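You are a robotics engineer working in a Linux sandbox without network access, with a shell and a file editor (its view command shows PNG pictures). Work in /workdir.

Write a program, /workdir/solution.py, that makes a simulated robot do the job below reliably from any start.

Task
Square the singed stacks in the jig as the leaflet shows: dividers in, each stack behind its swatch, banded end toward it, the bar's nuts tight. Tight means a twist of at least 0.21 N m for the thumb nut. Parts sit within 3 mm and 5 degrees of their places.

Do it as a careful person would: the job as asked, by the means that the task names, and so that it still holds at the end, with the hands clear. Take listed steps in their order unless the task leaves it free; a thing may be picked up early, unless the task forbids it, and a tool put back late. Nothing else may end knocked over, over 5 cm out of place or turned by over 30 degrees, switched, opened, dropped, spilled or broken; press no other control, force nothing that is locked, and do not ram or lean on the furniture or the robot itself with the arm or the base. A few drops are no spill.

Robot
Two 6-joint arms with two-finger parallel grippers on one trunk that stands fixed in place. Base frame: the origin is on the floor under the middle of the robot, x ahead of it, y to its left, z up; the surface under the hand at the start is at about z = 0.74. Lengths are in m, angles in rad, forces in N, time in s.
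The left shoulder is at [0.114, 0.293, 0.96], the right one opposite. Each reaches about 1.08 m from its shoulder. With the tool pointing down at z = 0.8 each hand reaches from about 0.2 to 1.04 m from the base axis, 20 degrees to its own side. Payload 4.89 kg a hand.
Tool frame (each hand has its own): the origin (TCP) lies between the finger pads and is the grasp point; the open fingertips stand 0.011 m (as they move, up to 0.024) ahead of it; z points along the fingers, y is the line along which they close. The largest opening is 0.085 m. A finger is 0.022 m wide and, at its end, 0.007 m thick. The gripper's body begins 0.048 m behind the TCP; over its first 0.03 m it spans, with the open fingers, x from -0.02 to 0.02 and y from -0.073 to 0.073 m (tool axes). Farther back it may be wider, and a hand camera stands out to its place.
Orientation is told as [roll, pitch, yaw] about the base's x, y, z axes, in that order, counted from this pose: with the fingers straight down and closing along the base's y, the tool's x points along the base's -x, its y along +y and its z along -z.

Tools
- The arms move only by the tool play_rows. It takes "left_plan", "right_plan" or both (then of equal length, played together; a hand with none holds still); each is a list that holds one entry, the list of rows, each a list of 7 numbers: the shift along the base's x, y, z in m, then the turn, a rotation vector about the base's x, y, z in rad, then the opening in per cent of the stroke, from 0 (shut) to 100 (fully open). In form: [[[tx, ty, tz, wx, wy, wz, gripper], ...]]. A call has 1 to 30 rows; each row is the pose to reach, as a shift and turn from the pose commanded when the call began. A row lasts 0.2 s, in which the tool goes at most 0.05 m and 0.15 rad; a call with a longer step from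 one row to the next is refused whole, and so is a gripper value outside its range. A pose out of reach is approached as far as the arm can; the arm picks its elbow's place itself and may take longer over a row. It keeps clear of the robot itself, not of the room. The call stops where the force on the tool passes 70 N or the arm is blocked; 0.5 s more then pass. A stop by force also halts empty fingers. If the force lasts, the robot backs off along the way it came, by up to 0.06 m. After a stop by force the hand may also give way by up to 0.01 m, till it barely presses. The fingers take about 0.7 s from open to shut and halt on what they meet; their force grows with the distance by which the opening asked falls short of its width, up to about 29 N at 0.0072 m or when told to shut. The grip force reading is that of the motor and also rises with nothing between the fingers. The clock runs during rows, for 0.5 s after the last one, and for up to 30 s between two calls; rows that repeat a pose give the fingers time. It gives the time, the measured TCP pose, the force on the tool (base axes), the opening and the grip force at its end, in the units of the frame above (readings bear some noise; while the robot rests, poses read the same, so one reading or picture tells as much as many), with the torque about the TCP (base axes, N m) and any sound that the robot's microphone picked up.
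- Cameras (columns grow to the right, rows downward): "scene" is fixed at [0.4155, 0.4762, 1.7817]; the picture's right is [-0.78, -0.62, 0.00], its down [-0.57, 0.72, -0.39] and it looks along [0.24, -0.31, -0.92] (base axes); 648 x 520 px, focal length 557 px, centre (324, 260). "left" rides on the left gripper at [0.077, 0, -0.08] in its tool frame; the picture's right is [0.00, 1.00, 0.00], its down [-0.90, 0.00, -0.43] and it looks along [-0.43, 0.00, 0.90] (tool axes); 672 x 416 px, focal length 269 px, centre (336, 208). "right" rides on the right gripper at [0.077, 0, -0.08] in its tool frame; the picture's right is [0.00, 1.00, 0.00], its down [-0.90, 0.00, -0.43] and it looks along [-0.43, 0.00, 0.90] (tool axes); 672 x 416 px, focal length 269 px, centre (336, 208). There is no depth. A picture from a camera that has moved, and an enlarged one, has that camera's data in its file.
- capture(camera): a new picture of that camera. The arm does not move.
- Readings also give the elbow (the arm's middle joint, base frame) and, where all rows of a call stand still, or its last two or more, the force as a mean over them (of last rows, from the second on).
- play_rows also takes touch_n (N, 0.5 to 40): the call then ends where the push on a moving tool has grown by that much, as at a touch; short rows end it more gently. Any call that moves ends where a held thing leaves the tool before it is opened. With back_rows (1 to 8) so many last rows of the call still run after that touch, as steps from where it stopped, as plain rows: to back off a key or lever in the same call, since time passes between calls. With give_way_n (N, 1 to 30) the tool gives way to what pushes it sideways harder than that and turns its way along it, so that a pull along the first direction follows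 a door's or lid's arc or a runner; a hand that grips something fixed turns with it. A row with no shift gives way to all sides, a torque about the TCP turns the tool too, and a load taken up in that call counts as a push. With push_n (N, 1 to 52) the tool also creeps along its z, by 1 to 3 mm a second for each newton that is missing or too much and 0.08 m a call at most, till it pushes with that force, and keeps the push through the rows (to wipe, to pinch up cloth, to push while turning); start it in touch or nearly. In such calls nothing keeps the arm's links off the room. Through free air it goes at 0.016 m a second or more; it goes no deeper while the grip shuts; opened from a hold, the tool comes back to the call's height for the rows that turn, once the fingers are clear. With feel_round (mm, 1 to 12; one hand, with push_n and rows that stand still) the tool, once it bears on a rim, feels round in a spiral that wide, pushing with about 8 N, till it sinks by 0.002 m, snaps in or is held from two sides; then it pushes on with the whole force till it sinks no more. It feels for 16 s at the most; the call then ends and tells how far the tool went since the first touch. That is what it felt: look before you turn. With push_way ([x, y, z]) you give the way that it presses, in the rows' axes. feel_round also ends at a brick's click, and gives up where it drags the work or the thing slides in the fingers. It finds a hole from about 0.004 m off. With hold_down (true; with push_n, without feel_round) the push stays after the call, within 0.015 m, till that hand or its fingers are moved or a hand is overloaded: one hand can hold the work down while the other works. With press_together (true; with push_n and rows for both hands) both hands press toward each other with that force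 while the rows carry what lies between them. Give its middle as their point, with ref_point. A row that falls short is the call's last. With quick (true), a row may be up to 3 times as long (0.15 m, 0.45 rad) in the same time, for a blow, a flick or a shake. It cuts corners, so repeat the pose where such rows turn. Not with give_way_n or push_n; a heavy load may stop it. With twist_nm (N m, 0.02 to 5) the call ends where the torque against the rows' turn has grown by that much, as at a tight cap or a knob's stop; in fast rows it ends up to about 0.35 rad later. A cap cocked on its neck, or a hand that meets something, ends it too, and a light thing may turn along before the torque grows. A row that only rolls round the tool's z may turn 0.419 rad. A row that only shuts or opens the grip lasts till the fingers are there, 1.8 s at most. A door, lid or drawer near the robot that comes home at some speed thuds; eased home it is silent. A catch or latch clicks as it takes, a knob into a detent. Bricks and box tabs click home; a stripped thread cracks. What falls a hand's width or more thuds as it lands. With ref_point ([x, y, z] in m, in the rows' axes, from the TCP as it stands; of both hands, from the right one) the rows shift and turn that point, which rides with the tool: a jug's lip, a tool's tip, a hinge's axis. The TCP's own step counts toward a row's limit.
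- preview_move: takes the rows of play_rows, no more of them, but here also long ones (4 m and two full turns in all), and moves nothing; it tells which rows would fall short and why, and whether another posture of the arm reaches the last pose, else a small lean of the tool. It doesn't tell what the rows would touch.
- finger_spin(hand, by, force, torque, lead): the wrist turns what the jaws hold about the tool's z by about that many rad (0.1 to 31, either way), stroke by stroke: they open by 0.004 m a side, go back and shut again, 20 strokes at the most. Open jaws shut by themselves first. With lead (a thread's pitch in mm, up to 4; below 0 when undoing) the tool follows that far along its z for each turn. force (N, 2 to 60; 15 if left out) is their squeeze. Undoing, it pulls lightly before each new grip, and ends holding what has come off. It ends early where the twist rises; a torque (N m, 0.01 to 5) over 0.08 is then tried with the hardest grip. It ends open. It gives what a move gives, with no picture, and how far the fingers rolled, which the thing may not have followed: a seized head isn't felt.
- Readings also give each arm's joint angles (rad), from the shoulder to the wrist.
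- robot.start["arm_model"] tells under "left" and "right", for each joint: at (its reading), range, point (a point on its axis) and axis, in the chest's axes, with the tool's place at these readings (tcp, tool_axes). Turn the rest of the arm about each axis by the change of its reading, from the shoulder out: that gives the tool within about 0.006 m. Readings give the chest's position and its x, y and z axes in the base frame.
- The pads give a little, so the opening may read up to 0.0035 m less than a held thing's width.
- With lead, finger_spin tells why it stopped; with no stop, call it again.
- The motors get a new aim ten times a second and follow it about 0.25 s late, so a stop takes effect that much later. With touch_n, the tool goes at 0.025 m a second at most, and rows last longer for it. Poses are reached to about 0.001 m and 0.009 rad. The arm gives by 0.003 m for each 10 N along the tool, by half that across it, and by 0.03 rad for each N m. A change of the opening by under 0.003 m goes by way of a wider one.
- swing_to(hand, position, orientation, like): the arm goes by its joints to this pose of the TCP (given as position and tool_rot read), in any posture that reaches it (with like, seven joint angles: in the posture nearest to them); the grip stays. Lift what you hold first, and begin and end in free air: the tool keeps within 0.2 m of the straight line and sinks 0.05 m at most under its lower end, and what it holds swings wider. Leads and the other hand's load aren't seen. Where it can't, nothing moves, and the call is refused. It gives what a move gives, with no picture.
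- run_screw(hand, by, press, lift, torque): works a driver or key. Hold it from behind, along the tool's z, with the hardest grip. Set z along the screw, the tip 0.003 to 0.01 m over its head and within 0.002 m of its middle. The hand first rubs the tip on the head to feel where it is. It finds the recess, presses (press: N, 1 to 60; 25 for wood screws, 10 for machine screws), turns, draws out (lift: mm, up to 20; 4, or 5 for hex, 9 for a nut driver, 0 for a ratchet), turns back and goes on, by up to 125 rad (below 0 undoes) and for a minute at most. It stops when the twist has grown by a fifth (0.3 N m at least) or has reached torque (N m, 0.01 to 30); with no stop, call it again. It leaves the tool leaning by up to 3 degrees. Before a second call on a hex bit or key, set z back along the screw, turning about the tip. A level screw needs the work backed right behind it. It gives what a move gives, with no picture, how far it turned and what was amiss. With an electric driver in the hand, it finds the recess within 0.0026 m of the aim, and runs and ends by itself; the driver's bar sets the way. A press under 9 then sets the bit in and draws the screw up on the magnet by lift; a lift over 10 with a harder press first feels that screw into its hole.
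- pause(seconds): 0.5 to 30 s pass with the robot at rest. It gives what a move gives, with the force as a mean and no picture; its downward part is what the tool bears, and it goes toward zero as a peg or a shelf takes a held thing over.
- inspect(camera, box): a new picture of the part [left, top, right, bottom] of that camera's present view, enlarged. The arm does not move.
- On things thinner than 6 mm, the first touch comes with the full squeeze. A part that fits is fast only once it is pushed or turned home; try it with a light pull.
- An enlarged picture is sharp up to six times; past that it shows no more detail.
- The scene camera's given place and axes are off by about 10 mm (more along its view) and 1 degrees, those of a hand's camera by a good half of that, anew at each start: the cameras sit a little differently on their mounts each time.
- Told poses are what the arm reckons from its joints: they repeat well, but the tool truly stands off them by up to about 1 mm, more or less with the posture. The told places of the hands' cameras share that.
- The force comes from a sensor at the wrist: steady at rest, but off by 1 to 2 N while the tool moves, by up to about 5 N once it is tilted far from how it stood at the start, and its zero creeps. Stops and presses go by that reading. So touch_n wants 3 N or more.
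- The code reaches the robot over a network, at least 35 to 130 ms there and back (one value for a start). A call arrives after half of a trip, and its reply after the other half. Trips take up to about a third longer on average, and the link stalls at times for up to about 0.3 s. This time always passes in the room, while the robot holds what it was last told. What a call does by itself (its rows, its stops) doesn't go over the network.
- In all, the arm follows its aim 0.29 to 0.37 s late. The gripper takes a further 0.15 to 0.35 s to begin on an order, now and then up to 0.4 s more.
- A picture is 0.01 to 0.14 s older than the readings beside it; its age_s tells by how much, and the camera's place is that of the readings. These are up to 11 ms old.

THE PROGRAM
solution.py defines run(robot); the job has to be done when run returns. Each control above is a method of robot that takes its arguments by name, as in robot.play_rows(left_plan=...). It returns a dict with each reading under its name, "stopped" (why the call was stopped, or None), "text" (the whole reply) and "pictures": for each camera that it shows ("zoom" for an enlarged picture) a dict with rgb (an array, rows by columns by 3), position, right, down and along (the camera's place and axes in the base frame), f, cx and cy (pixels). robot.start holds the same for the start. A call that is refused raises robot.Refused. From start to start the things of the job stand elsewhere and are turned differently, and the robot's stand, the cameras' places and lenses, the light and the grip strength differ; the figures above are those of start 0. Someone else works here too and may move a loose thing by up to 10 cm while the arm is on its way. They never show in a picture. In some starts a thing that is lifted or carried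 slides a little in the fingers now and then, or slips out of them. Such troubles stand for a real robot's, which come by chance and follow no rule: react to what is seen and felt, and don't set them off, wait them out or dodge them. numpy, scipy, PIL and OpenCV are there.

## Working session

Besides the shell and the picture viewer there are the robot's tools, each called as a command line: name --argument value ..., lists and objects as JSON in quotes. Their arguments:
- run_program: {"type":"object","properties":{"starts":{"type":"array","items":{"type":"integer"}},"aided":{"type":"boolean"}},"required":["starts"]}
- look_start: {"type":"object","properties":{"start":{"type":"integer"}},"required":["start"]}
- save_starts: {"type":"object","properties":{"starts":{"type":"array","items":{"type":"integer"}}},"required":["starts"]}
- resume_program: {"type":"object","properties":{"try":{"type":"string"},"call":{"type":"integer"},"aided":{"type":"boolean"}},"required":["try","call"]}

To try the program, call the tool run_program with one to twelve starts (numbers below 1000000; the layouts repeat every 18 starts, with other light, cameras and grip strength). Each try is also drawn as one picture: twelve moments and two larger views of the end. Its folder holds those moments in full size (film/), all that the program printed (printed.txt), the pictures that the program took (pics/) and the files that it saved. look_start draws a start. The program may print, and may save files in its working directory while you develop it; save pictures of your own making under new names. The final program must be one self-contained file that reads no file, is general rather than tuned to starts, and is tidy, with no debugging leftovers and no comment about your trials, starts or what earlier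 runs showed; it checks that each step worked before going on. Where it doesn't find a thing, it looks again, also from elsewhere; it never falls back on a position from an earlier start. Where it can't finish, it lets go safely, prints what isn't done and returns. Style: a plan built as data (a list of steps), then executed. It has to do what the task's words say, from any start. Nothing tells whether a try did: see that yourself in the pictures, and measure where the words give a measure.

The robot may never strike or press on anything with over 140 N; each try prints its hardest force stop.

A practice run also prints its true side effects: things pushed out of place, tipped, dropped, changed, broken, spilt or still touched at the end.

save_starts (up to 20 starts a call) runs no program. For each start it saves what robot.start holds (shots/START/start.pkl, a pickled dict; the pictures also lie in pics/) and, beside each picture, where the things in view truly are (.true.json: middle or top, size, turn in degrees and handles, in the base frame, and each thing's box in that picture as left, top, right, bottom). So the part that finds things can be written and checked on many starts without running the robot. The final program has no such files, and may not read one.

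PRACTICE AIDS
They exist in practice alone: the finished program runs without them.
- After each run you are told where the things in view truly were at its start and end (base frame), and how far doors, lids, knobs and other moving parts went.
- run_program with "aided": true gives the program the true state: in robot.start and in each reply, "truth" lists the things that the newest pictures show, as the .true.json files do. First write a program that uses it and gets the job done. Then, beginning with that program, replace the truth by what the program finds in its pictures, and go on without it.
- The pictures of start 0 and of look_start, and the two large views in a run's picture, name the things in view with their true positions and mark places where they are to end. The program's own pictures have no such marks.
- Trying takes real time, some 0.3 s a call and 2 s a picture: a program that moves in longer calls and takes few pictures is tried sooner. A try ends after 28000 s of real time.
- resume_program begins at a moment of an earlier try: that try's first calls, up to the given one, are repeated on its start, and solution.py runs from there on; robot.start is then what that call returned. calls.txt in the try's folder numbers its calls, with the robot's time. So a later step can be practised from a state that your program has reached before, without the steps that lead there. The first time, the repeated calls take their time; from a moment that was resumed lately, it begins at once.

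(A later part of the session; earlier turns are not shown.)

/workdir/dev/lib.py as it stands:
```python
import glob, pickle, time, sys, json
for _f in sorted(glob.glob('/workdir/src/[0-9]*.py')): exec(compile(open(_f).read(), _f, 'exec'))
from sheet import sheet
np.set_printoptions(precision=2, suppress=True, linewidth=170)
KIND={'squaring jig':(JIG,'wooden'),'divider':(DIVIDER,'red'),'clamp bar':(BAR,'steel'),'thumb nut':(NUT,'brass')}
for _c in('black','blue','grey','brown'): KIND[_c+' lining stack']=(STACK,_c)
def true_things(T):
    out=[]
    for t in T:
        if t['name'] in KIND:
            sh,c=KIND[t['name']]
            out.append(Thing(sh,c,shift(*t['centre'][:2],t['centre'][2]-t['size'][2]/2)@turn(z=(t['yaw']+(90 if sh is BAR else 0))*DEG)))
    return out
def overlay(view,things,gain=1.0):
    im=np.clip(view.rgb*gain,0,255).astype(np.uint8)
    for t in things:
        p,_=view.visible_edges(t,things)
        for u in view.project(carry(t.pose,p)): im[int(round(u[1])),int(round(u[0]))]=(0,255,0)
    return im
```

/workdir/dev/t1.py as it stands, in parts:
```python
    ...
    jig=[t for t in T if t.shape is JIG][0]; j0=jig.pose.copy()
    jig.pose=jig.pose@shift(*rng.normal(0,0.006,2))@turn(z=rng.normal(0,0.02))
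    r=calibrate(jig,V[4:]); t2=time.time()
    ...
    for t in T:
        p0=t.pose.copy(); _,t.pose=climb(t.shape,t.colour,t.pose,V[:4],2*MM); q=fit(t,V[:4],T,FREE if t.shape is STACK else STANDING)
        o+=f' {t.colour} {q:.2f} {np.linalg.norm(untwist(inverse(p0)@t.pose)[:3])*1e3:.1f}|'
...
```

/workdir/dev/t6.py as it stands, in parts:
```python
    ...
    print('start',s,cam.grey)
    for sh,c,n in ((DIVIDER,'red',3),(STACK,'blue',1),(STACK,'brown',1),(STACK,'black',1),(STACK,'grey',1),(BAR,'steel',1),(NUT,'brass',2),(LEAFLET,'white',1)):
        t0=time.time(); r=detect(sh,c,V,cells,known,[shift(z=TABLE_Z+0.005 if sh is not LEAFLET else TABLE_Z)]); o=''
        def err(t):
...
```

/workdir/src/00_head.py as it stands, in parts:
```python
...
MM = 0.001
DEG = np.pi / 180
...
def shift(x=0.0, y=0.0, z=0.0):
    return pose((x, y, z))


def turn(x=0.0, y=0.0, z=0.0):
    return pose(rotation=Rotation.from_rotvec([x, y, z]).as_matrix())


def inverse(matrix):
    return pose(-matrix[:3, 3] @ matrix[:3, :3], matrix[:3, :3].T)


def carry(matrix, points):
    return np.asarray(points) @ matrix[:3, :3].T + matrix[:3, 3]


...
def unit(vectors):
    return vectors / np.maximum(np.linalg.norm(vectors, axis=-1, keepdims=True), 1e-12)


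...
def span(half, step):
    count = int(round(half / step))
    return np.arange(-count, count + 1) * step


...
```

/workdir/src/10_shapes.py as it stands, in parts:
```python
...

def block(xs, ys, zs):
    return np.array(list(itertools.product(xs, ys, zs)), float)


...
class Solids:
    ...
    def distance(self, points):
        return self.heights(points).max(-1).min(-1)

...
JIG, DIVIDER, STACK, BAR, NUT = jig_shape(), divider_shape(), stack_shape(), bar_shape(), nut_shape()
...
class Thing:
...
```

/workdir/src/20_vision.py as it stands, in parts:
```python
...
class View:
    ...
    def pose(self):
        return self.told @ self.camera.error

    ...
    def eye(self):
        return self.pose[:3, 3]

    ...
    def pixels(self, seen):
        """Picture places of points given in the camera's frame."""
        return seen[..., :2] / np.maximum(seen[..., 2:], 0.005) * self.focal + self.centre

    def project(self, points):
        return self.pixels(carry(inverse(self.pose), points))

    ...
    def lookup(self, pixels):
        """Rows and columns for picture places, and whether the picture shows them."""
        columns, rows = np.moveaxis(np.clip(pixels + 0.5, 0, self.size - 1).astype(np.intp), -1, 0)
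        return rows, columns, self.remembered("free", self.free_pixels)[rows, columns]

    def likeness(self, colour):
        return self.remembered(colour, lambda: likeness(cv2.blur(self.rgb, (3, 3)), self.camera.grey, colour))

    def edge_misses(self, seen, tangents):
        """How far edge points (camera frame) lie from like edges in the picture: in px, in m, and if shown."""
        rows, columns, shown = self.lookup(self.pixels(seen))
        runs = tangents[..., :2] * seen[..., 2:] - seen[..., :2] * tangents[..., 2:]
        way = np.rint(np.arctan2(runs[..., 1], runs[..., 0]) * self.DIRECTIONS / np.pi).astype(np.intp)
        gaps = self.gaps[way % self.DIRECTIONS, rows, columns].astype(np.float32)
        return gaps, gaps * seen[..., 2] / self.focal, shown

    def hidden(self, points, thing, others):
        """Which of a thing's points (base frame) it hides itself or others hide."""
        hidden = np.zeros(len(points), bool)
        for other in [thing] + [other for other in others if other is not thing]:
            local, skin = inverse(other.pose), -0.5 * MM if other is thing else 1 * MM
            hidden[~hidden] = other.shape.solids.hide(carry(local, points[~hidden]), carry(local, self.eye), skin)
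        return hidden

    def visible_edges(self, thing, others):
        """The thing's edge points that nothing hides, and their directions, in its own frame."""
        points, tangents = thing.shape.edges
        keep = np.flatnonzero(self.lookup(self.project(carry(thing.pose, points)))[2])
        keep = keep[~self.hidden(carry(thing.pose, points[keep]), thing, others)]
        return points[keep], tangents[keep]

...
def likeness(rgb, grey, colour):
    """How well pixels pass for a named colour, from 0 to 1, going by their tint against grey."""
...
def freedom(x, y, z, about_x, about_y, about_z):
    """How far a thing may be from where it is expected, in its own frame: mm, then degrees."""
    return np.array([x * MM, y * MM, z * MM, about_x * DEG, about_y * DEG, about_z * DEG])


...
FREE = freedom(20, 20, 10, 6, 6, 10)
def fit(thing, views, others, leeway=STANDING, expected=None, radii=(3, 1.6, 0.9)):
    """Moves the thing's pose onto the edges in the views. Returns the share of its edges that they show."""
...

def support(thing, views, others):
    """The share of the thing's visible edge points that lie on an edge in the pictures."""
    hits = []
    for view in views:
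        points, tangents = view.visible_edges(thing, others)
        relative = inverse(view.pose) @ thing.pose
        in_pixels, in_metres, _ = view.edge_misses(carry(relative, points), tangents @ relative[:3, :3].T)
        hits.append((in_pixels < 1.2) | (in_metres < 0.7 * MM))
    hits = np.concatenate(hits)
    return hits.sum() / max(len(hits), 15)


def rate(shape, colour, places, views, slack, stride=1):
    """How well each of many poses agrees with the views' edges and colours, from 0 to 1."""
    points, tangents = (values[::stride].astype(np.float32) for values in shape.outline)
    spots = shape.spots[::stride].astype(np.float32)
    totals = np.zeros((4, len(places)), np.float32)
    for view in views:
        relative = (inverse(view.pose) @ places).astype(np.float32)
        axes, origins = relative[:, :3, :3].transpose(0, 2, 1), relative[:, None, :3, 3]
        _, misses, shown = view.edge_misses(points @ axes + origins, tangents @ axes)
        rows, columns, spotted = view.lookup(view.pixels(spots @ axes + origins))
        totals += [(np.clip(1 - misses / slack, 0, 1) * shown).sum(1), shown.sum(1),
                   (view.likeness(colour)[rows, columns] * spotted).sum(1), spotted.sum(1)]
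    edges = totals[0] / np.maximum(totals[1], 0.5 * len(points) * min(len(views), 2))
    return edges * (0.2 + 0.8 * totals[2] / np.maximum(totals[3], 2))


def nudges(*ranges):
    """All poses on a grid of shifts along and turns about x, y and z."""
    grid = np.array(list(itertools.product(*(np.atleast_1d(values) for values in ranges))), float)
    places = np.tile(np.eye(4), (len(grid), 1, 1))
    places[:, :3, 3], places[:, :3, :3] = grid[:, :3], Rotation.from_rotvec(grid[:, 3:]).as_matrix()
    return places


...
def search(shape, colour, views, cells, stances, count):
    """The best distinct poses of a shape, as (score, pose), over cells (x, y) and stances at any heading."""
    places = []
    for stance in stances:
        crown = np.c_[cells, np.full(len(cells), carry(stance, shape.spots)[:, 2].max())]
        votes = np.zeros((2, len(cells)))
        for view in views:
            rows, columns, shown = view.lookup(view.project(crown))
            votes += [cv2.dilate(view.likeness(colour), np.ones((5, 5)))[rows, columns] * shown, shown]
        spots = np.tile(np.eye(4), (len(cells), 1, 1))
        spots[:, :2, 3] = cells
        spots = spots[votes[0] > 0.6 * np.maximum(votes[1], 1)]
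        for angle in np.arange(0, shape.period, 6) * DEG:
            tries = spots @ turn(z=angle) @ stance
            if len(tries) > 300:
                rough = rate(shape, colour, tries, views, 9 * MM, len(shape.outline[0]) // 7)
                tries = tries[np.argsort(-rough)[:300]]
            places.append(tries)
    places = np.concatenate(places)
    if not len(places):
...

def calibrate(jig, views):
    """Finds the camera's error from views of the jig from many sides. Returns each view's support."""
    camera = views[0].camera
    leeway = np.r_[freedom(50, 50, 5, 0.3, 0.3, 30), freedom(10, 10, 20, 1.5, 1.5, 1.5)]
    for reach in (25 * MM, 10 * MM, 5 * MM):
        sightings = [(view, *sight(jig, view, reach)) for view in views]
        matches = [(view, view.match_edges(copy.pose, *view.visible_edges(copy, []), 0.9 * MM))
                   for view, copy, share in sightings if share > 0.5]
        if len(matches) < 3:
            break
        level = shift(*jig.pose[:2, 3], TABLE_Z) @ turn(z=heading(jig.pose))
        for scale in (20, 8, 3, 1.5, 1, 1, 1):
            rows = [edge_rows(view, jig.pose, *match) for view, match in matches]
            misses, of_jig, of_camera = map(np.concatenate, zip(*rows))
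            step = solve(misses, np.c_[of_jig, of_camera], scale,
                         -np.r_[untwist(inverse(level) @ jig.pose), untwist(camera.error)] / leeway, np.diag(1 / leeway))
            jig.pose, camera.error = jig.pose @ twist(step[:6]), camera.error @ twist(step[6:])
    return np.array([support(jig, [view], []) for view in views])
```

```bash
cd /workdir && python3 - <<'E'
s=open('src/20_vision.py').read()
old=s[s.index('def support('):s.index('def nudges(')]
s=s.replace(old,'''def support(thing, views, others):
    """The share of the thing's visible edges that the pictures show; its sides and its ends count alike."""
    hits, sides = [], []
    for view in views:
        points, tangents = view.visible_edges(thing, others)
        relative = inverse(view.pose) @ thing.pose
        in_pixels, in_metres, _ = view.edge_misses(carry(relative, points), tangents @ relative[:3, :3].T)
        hits.append((in_pixels < 1.2) | (in_metres < 0.7 * MM))
        sides.append((np.abs(tangents[:, 1]) > 0.5) & (np.abs(points[:, 1]) < 0.85 * thing.shape.high[1]))
    hits, sides = np.concatenate(hits), np.concatenate(sides)
    share = hits.sum() / max(len(hits), 15)
    return float(np.sqrt(np.prod([(hits[group].sum() + 2 * share) / (group.sum() + 2) for group in (sides, ~sides)])))


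def rate(shape, colour, places, views, slack, stride=1):
    """How well each of many poses agrees with the edges and colours of the two best views, from 0 to 1."""
    points, tangents = (values[::stride].astype(np.float32) for values in shape.outline)
    spots = shape.spots[::stride].astype(np.float32)
    scores = []
    for view in views:
        relative = (inverse(view.pose) @ places).astype(np.float32)
        axes, origins = relative[:, :3, :3].transpose(0, 2, 1), relative[:, None, :3, 3]
        _, misses, shown = view.edge_misses(points @ axes + origins, tangents @ axes)
        rows, columns, spotted = view.lookup(view.pixels(spots @ axes + origins))
        edges = (np.clip(1 - misses / slack, 0, 1) * shown).sum(1) / np.maximum(shown.sum(1), 0.7 * len(points))
        tints = (view.likeness(colour)[rows, columns] * spotted).sum(1) / np.maximum(spotted.sum(1), 1)
        scores.append(edges * (0.2 + 0.8 * tints))
    return np.sort(scores, 0)[-2:].mean(0)


''')
s=s.replace('''        votes = np.zeros((2, len(cells)))
        for view in views:
            rows, columns, shown = view.lookup(view.project(crown))
            votes += [cv2.dilate(view.likeness(colour), np.ones((5, 5)))[rows, columns] * shown, shown]
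''','''        votes = []
        for view in views:
            rows, columns, shown = view.lookup(view.project(crown))
            votes.append(cv2.dilate(view.likeness(colour), np.ones((5, 5)))[rows, columns] * shown)
''').replace('''spots[votes[0] > 0.6 * np.maximum(votes[1], 1)]''','''spots[np.sort(votes, 0)[-2:].min(0) > 0.5]''')
open('src/20_vision.py','w').write(s)
E
cd dev && sed -i "s|\[shift(z=TABLE_Z+0.005 if sh is not LEAFLET else TABLE_Z)\]|[shift(z=TABLE_Z),shift(z=BOARD_Z)]|; s|,(LEAFLET,'white',1)||" t6.py && python3 t6.py | cut -c1-110 | grep -v -e blue -e black
```

```text
start 0 [120. 111. 104.]
   red    1.1s  0.85(1.2,-0) 0.79(1.9,1) 0.77(0.8,-0) | wrong: 0.38(16,0) 0.36(29,-0)
   brown  2.2s  0.71(1.2,-0) | wrong: 0.45(13,12) 0.36(11,-6)
   grey   6.2s  0.80(1.2,0) | wrong: 0.41(11,-5) 0.39(16,8)
   steel  3.5s  0.98(1.3,1) | wrong: 0.45(583,85) 0.42(465,84)
   brass  0.2s  0.93(1.5,-0) 0.92(2.1,-0) | wrong: 0.18(12,-0)
start 4 [118. 120. 123.]
   red    1.0s  0.80(2.2,0) 0.79(0.9,1) 0.79(3.4,0) | wrong: 0.46(9,1) 0.39(22,1)
   brown  2.2s  0.62(3.2,1) | wrong: 0.28(5,179) 0.20(18,10)
   grey   5.0s  0.76(1.3,0) | wrong: 0.31(14,-7) 0.27(10,9)
   steel  2.9s  0.97(0.3,1) | wrong: 0.65(89,1) 0.50(415,-90)
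   brass  0.1s  0.92(2.3,0) 0.89(1.4,0) | wrong: 
start 7 [90. 91. 95.]
   red    1.0s  0.86(0.5,-0) 0.84(0.7,0) 0.80(0.9,-0) | wrong: 0.46(13,-0) 0.44(22,-0)
   brown  2.1s  0.68(0.8,-0) | wrong: 0.43(9,5) 0.34(16,-1)
   grey   5.6s  0.76(0.4,0) | wrong: 0.34(14,-8) 0.33(10,10)
   steel  3.3s  0.67(63.5,0) | wrong: 0.67(64,0) 0.62(98,0)
   brass  0.1s  0.97(0.5,-0) 0.97(1.2,-0) | wrong: 0.07(11,-0)
start 8 [125. 119. 121.]
   red    0.9s  0.81(0.7,-0) 0.80(0.8,0) 0.80(1.8,0) | wrong: 0.48(13,-0) 0.43(16,-0)
   brown  1.8s  0.74(1.1,0) | wrong: 0.26(2,-180) 0.22(27,-0)
   grey   5.1s  0.77(0.7,0) | wrong: 0.43(14,-0) 0.43(14,0)
   steel  3.4s  0.96(1.7,-0) | wrong: 0.38(604,85) 0.35(491,84)
   brass  0.1s  0.92(1.3,0) 0.91(1.5,-0) | wrong: 0.04(11,0)
start 10 [126. 116. 109.]
   red    0.9s  0.88(1.0,-0) 0.86(0.8,-0) 0.78(1.6,-0) | wrong: 0.47(58,-0) 0.46(40,-0)
   brown  1.7s  0.74(0.9,-0) | wrong: 0.42(10,9) 0.41(9,-3)
   grey   4.6s  0.49(10.5,0) | wrong: 0.49(10,0) 0.36(18,0)
   steel  2.8s  0.99(0.7,-0) | wrong: 0.58(83,-0) 0.53(18,-0)
   brass  0.1s  1.00(1.0,-0) 1.00(1.1,-0) | wrong: 
start 14 [119. 111. 105.]
   red    0.9s  0.84(0.5,-0) 0.84(0.7,-0) 0.79(0.7,0) | wrong: 0.38(23,-0) 0.37(14,-0)
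   brown  1.9s  0.77(0.2,-0) | wrong: 0.46(6,11) 0.28(4,-170)
   grey   5.1s  0.79(1.0,0) | wrong: 0.36(21,8) 0.32(1,-180)
   steel  3.2s  0.39(480.3,73) | wrong: 0.39(480,73) 0.38(465,72)
   brass  0.1s  1.00(0.9,-0) 0.99(0.7,0) | wrong: 
start 15 [110. 103.  98.]
   red    0.9s  0.90(1.9,0) 0.86(2.0,0) 0.84(1.6,0) | wrong: 0.41(21,0) 0.35(16,0)
   brown  1.9s  0.71(1.2,0) | wrong: 0.29(4,180) 0.27(18,156)
   grey   5.0s  0.45(12.4,-2) | wrong: 0.45(12,-2) 0.31(22,9)
   steel  3.2s  0.99(1.3,0) | wrong: 0.69(58,0) 0.37(377,-87)
   brass  0.1s  1.00(1.8,0) 0.99(1.3,-0) | wrong: 0.11(10,-0)
start 16 [131. 132. 134.]
   red    0.9s  0.88(1.8,-0) 0.82(1.5,0) 0.81(2.0,-0) | wrong: 0.42(22,-0) 0.31(10,-2)
   brown  1.9s  0.67(1.1,-0) | wrong: 0.35(25,19) 0.26(29,17)
   grey   5.1s  0.79(1.4,0) | wrong: 0.29(2,179) 0.27(33,-180)
   steel  3.2s  0.57(579.7,85) | wrong: 0.57(580,85) 0.43(469,78)
   brass  0.2s  0.90(1.2,-0) 0.85(1.0,-0) | wrong: 
```

```bash
cd /workdir && python3 - <<'E'
s=open('src/20_vision.py').read()
a=s.index('def support('); b=s.index('def calibrate(')
s=s[:a]+'''def edge_weights(shape, points, tangents):
    """Weights by which the few points on a thing's ends count about as much as the many on its sides."""
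    sides = (np.abs(tangents[:, 1]) > 0.5) & (np.abs(points[:, 1]) < 0.85 * shape.high[1])
    return np.where(sides, 1, np.clip(sides.sum() / max((~sides).sum(), 1), 1, 4)).astype(np.float32)


def support(thing, views, others):
    """The share of the thing's visible edges that the pictures show."""
    hits = total = 0
    for view in views:
        points, tangents = view.visible_edges(thing, others)
        relative = inverse(view.pose) @ thing.pose
        in_pixels, in_metres, _ = view.edge_misses(carry(relative, points), tangents @ relative[:3, :3].T)
        weights = edge_weights(thing.shape, points, tangents)
        hits, total = hits + weights @ ((in_pixels < 1.2) | (in_metres < 0.7 * MM)), total + weights.sum()
    return float(hits / max(total, 15))


def tint(thing, views, others):
    """How well the thing's visible spots have its colour, from 0 to 1."""
    spots, marks = carry(thing.pose, thing.shape.spots), []
    for view in views:
        rows, columns, shown = view.lookup(view.project(spots))
        shown &= ~view.hidden(spots, thing, others)
        marks.append(view.likeness(thing.colour)[rows[shown], columns[shown]])
    marks = np.concatenate(marks)
    return float(marks.sum() / max(len(marks), 1))


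def rate(thing, places, view, edges, slack):
    """How well each of many poses of a thing agrees with a view's edges and colours, from 0 to 1."""
    points, tangents, spots = (np.float32(values) for values in (*edges, thing.shape.spots))
    relative = np.float32(inverse(view.pose) @ places)
    axes, origins = relative[:, :3, :3].transpose(0, 2, 1), relative[:, None, :3, 3]
    _, misses, shown = view.edge_misses(points @ axes + origins, tangents @ axes)
    rows, columns, spotted = view.lookup(view.pixels(spots @ axes + origins))
    weights = edge_weights(thing.shape, points, tangents)
    on_edges = (np.clip(1 - misses / slack, 0, 1) * shown) @ weights / np.maximum(shown @ weights, 0.7 * weights.sum())
    in_colour = (view.likeness(thing.colour)[rows, columns] * spotted).sum(1) / np.maximum(spotted.sum(1), 1)
    return on_edges * (0.2 + 0.8 * in_colour)


def nudges(x=0, y=0, z=0, about_x=0, about_y=0, about_z=0):
    """All poses on a grid of shifts along and turns about the axes."""
    grid = block(*(np.atleast_1d(values) for values in (x, y, z, about_x, about_y, about_z)))
    places = np.tile(np.eye(4), (len(grid), 1, 1))
    places[:, :3, 3], places[:, :3, :3] = grid[:, :3], Rotation.from_rotvec(grid[:, 3:]).as_matrix()
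    return places


def snap(thing, views, others, places, slack):
    """Gives the thing the one among nearby poses that its visible edges agree with best."""
    scores = np.zeros(len(places))
    for view in views:
        points, tangents = view.visible_edges(thing, others)
        stride = 1 + len(points) // 120
        if len(points) >= 6:
            scores += len(points) * rate(thing, places, view, (points[::stride], tangents[::stride]), slack)
    if scores.any():
        thing.pose = places[scores.argmax()]


def level_tries(thing, step, count, heights=0):
    """Poses round a thing's own: shifted on the level, and turned by as much at its ends."""
    angle = 0 if thing.shape is NUT else span(count * step, step) / thing.shape.high[:2].max()
    tries = nudges(span(count * step, step), span(count * step, step), heights, about_z=angle)
    return shift(*thing.pose[:3, 3]) @ tries @ pose(rotation=thing.pose[:3, :3])


def search(shape, colour, views, cells, stances, count):
    """Rough poses of a shape over cells (x, y), in the given stances at any heading; the best come first."""
    def scores_of(tries, stride):
        edges = [values[::stride] for values in shape.outline]
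        return np.sort([rate(Thing(shape, colour, None), tries, view, edges, 9 * MM) for view in views], 0)[-2:].mean(0)

    places = []
    for stance in stances:
        crown, votes = np.c_[cells, np.full(len(cells), carry(stance, shape.spots)[:, 2].max())], []
        for view in views:
            rows, columns, shown = view.lookup(view.project(crown))
            votes.append(cv2.dilate(view.likeness(colour), np.ones((5, 5)))[rows, columns] * shown)
        spots = np.tile(np.eye(4), (len(cells), 1, 1))
        spots[:, :2, 3] = cells
        spots = spots[np.sort(votes, 0)[-2:].min(0) > 0.5]
        for angle in np.arange(0, shape.period, 6) * DEG:
            tries = spots @ turn(z=angle) @ stance
            if len(tries) > 200:
                tries = tries[np.argsort(-scores_of(tries, len(shape.outline[0]) // 9))[:200]]
            places.append(tries)
    places, found = np.concatenate(places), []
    scores = scores_of(places, 1) if len(places) else np.zeros(1)
    while len(found) < count and scores.max() > 0.15:
        found.append(places[scores.argmax()])
        near = np.linalg.norm(places[:, :3, 3] - found[-1][:3, 3], axis=1) < 20 * MM
        aligned = (places[:, :3, :3] * found[-1][:3, :3]).sum((1, 2)) > 2.85
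        scores[near & (aligned | (shape is NUT))] = 0
    return found


def overlaps(thing, others):
    core = carry(thing.pose, thing.shape.core)
    return any((other.shape.solids.distance(carry(inverse(other.pose), core)) < 0).mean() > 0.1
               for other in others if other is not thing)


def settle(thing, views, others, reach):
    """Fits a thing that lies within reach of where it is believed. Returns how certain it is there."""
    snap(thing, views, others, level_tries(thing, reach / 3, 3), reach / 1.5)
    snap(thing, views, others, level_tries(thing, reach / 8, 2, span(4 * MM, 4 * MM)), 3 * MM)
    return fit(thing, views, others, FREE) * tint(thing, views, others)


def detect(shape, colour, views, cells, others, stances):
    """Things of this shape and colour as (certainty, thing), the likeliest first."""
    found = []
    for place in search(shape, colour, views, cells, stances, 8):
        for half_turn in range(1 + (shape.period == 360)):
            thing = Thing(shape, colour, shift(*place[:3, 3]) @ turn(z=half_turn * np.pi) @ pose(rotation=place[:3, :3]))
            if not overlaps(thing, others):
                found.append((settle(thing, views, others, 15 * MM), thing))
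    return sorted(found, key=lambda entry: -entry[0])


def sight(thing, view, reach):
    """A copy of the thing, put where it seems to be to a camera that may be off by reach, and its support."""
    copy, away = Thing(thing.shape, thing.colour, thing.pose), unit(thing.middle - view.eye)
    for step in (reach / 4, reach / 12):
        tries = level_tries(copy, step, 4)
        snap(copy, [view], [], np.concatenate([shift(*away * depth) @ tries for depth in span(4 * step, 2 * step)]),
             max(2 * step, 3 * MM))
    return copy, fit(copy, [view], [], freedom(20, 20, 20, 1.5, 1.5, 10))


'''+s[b:]
open('src/20_vision.py','w').write(s)
E
cd dev && sed -i "s|rng.normal(0,0.006,2)|rng.normal(0,0.008,2)|; s|_,t.pose=climb(t.shape,t.colour,t.pose,V\[:4\],2\*MM); q=fit(t,V\[:4\],T,FREE if t.shape is STACK else STANDING)|q=settle(t,V[:4],T,9*MM)|" t1.py && python3 t1.py | grep err && python3 t6.py | cut -c1-110 | grep -v -e blue -e black -e brass
```

```text
Traceback (most recent call last):
  File "/workdir/dev/t1.py", line 12, in <module>
    r=calibrate(jig,V[4:]); t2=time.time()
  File "/workdir/src/20_vision.py", line 359, in calibrate
    sightings = [(view, *sight(jig, view, reach)) for view in views]
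                         ~~~~~^^^^^^^^^^^^^^^^^^
  File "/workdir/src/20_vision.py", line 348, in sight
    tries = level_tries(copy, step, 4)
  File "/workdir/src/20_vision.py", line 286, in level_tries
    tries = nudges(span(count * step, step), span(count * step, step), heights, about_z=angle)
  File "/workdir/src/20_vision.py", line 265, in nudges
    grid = block(*(np.atleast_1d(values) for values in (x, y, z, about_x, about_y, about_z)))
TypeError: block() takes 3 positional arguments but 6 were given
```

```bash
cd /workdir && python3 - <<'E'
s=open('src/10_shapes.py').read()
s=s.replace('''def block(xs, ys, zs):
    return np.array(list(itertools.product(xs, ys, zs)), float)''','''def block(*ranges):
    return np.array(list(itertools.product(*ranges)), float)''')
open('src/10_shapes.py','w').write(s)
E
cd dev && python3 t1.py | grep err && python3 t6.py | cut -c1-110 | grep -v -e blue -e black -e brass
```

```text
0 err [ 1.47 -0.93  7.53 -3.08  9.12 -5.61] sup [0.82 0.8  0.84 0.75 0.84 0.87] jig [-0.87  0.77  1.44  0.5  -0.3  10.41] t 1.0 2.8
4 err [  1.6    8.04 -17.27 -11.52  -5.25  -3.1 ] sup [0.76 0.83 0.75 0.77 0.83 0.72] jig [ 1.1  -0.53  0.59  1.04 -0.99 -0.84] t 1.0 2.6
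7 err [-3.41  2.96 -0.96  3.83  1.89  7.74] sup [0.8  0.77 0.78 0.74 0.84 0.84] jig [-0.18  0.14  1.71 -1.08  1.75 -3.16] t 1.0 2.7
8 err [-4.25 -1.48 -2.4  -2.2  -4.83  6.03] sup [0.75 0.78 0.77 0.79 0.85 0.75] jig [1.37 0.54 1.64 0.26 0.02 0.9 ] t 0.9 2.8
10 err [ 2.53  8.13  0.1  -6.88 -5.89 10.96] sup [0.78 0.83 0.81 0.88 0.89 0.83] jig [-0.46 -0.78  1.66 -1.48 -1.57 -2.35] t 1.0 2.8
14 err [  1.17  -0.56 -18.83   6.79   1.15  12.43] sup [0.74 0.88 0.82 0.83 0.88 0.83] jig [ 0.03 -0.5   1.74 -0.57 -0.18 -1.13] t 1.0 2.7
15 err [ 1.09  1.23 -0.91 -7.17 -0.6   1.41] sup [0.74 0.85 0.84 0.86 0.88 0.84] jig [ 0.89 -0.51  0.94 -0.17 -0.15 -3.22] t 0.9 2.8
16 err [-1.91  5.7   6.65  2.9   3.54 -3.9 ] sup [0.73 0.79 0.77 0.82 0.8  0.77] jig [-1.15 -0.92  0.96 -3.01  0.83  0.03] t 0.9 2.9
start 0 [120. 111. 104.]
   red    1.2s  0.85(1.2,-0) 0.79(1.9,1) 0.78(0.8,-0) | wrong: 
   brown  2.5s  0.71(1.2,-0) | wrong: 0.33(5,-180) 0.31(12,-180)
   grey   8.7s  0.81(1.2,0) | wrong: 0.44(12,4) 0.41(7,-180)
   steel  4.8s  0.98(1.3,1) | wrong: 0.48(579,87) 0.45(473,84)
start 4 [118. 120. 123.]
   red    1.1s  0.81(2.2,0) 0.79(0.9,1) 0.78(3.5,0) | wrong: 0.52(14,1) 0.51(10,1)
   brown  2.5s  0.63(3.1,1) | wrong: 0.36(12,6) 0.33(12,6)
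   grey   6.9s  0.78(1.4,0) | wrong: 0.28(4,-178) 0.28(4,-178)
   steel  4.0s  0.98(0.3,1) | wrong: 0.71(83,1) 0.57(392,90)
start 7 [90. 91. 95.]
   red    1.1s  0.86(0.5,-0) 0.84(0.7,0) 0.81(0.9,-0) | wrong: 0.49(12,-0) 0.44(38,-0)
   brown  2.3s  0.68(0.8,-0) | wrong: 0.38(8,6) 0.31(12,0)
   grey   7.9s  0.76(0.4,0) | wrong: 0.39(10,2) 0.36(393,-171)
   steel  4.4s  0.43(619.0,-80) | wrong: 0.43(619,-80) 0.35(693,-86)
start 8 [125. 119. 121.]
   red    1.1s  0.81(0.7,-0) 0.81(0.7,0) 0.80(1.8,0) | wrong: 0.30(99,0)
   brown  2.2s  0.73(1.1,0) | wrong: 0.36(11,-8) 0.33(6,12)
   grey   8.4s  0.78(0.7,0) | wrong: 0.40(12,1) 0.35(28,179)
   steel  4.8s  0.97(1.7,-0) | wrong: 0.40(591,87) 0.38(594,86)
start 10 [126. 116. 109.]
   red    1.0s  0.88(1.0,-0) 0.87(0.8,-0) 0.78(1.6,-0) | wrong: 0.53(8,-0) 0.53(15,-0)
   brown  2.1s  0.74(0.9,-0) | wrong: 0.45(9,9) 0.36(11,-11)
   grey   7.7s  0.80(1.5,-0) | wrong: 0.43(13,1) 0.37(13,12)
   steel  4.1s  1.00(0.7,-0) | wrong: 0.51(539,81) 0.44(446,80)
start 14 [119. 111. 105.]
   red    1.1s  0.84(0.5,-0) 0.83(0.7,-0) 0.79(0.7,0) | wrong: 0.49(20,-0) 0.43(28,0)
   brown  2.3s  0.77(0.3,-0) | wrong: 0.48(12,5) 0.41(7,-11)
   grey   8.6s  0.80(1.1,0) | wrong: 0.44(12,1) 0.40(10,-7)
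   steel  4.9s  0.41(461.1,74) | wrong: 0.41(461,74) 0.39(416,76)
start 15 [110. 103.  98.]
   red    1.2s  0.90(1.9,0) 0.87(2.0,0) 0.85(1.6,0) | wrong: 0.51(9,0) 0.46(18,0)
   brown  2.5s  0.71(1.2,0) | wrong: 0.42(11,8) 0.39(5,9)
   grey   8.2s  0.80(0.8,0) | wrong: 0.35(12,-175) 0.34(13,-175)
   steel  4.9s  0.99(1.3,0) | wrong: 0.41(373,-88) 0.41(426,-85)
start 16 [131. 132. 134.]
   red    1.2s  0.88(1.8,-0) 0.82(1.5,0) 0.81(1.9,-0) | wrong: 0.58(10,-0)
   brown  2.5s  0.67(1.1,-0) | wrong: 0.35(4,12) 0.34(6,11)
   grey   8.2s  0.79(1.4,0) | wrong: 0.36(11,-9) 0.33(7,8)
   steel  4.7s  0.49(271.8,-1) | wrong: 0.49(272,-1) 0.47(567,83)
```

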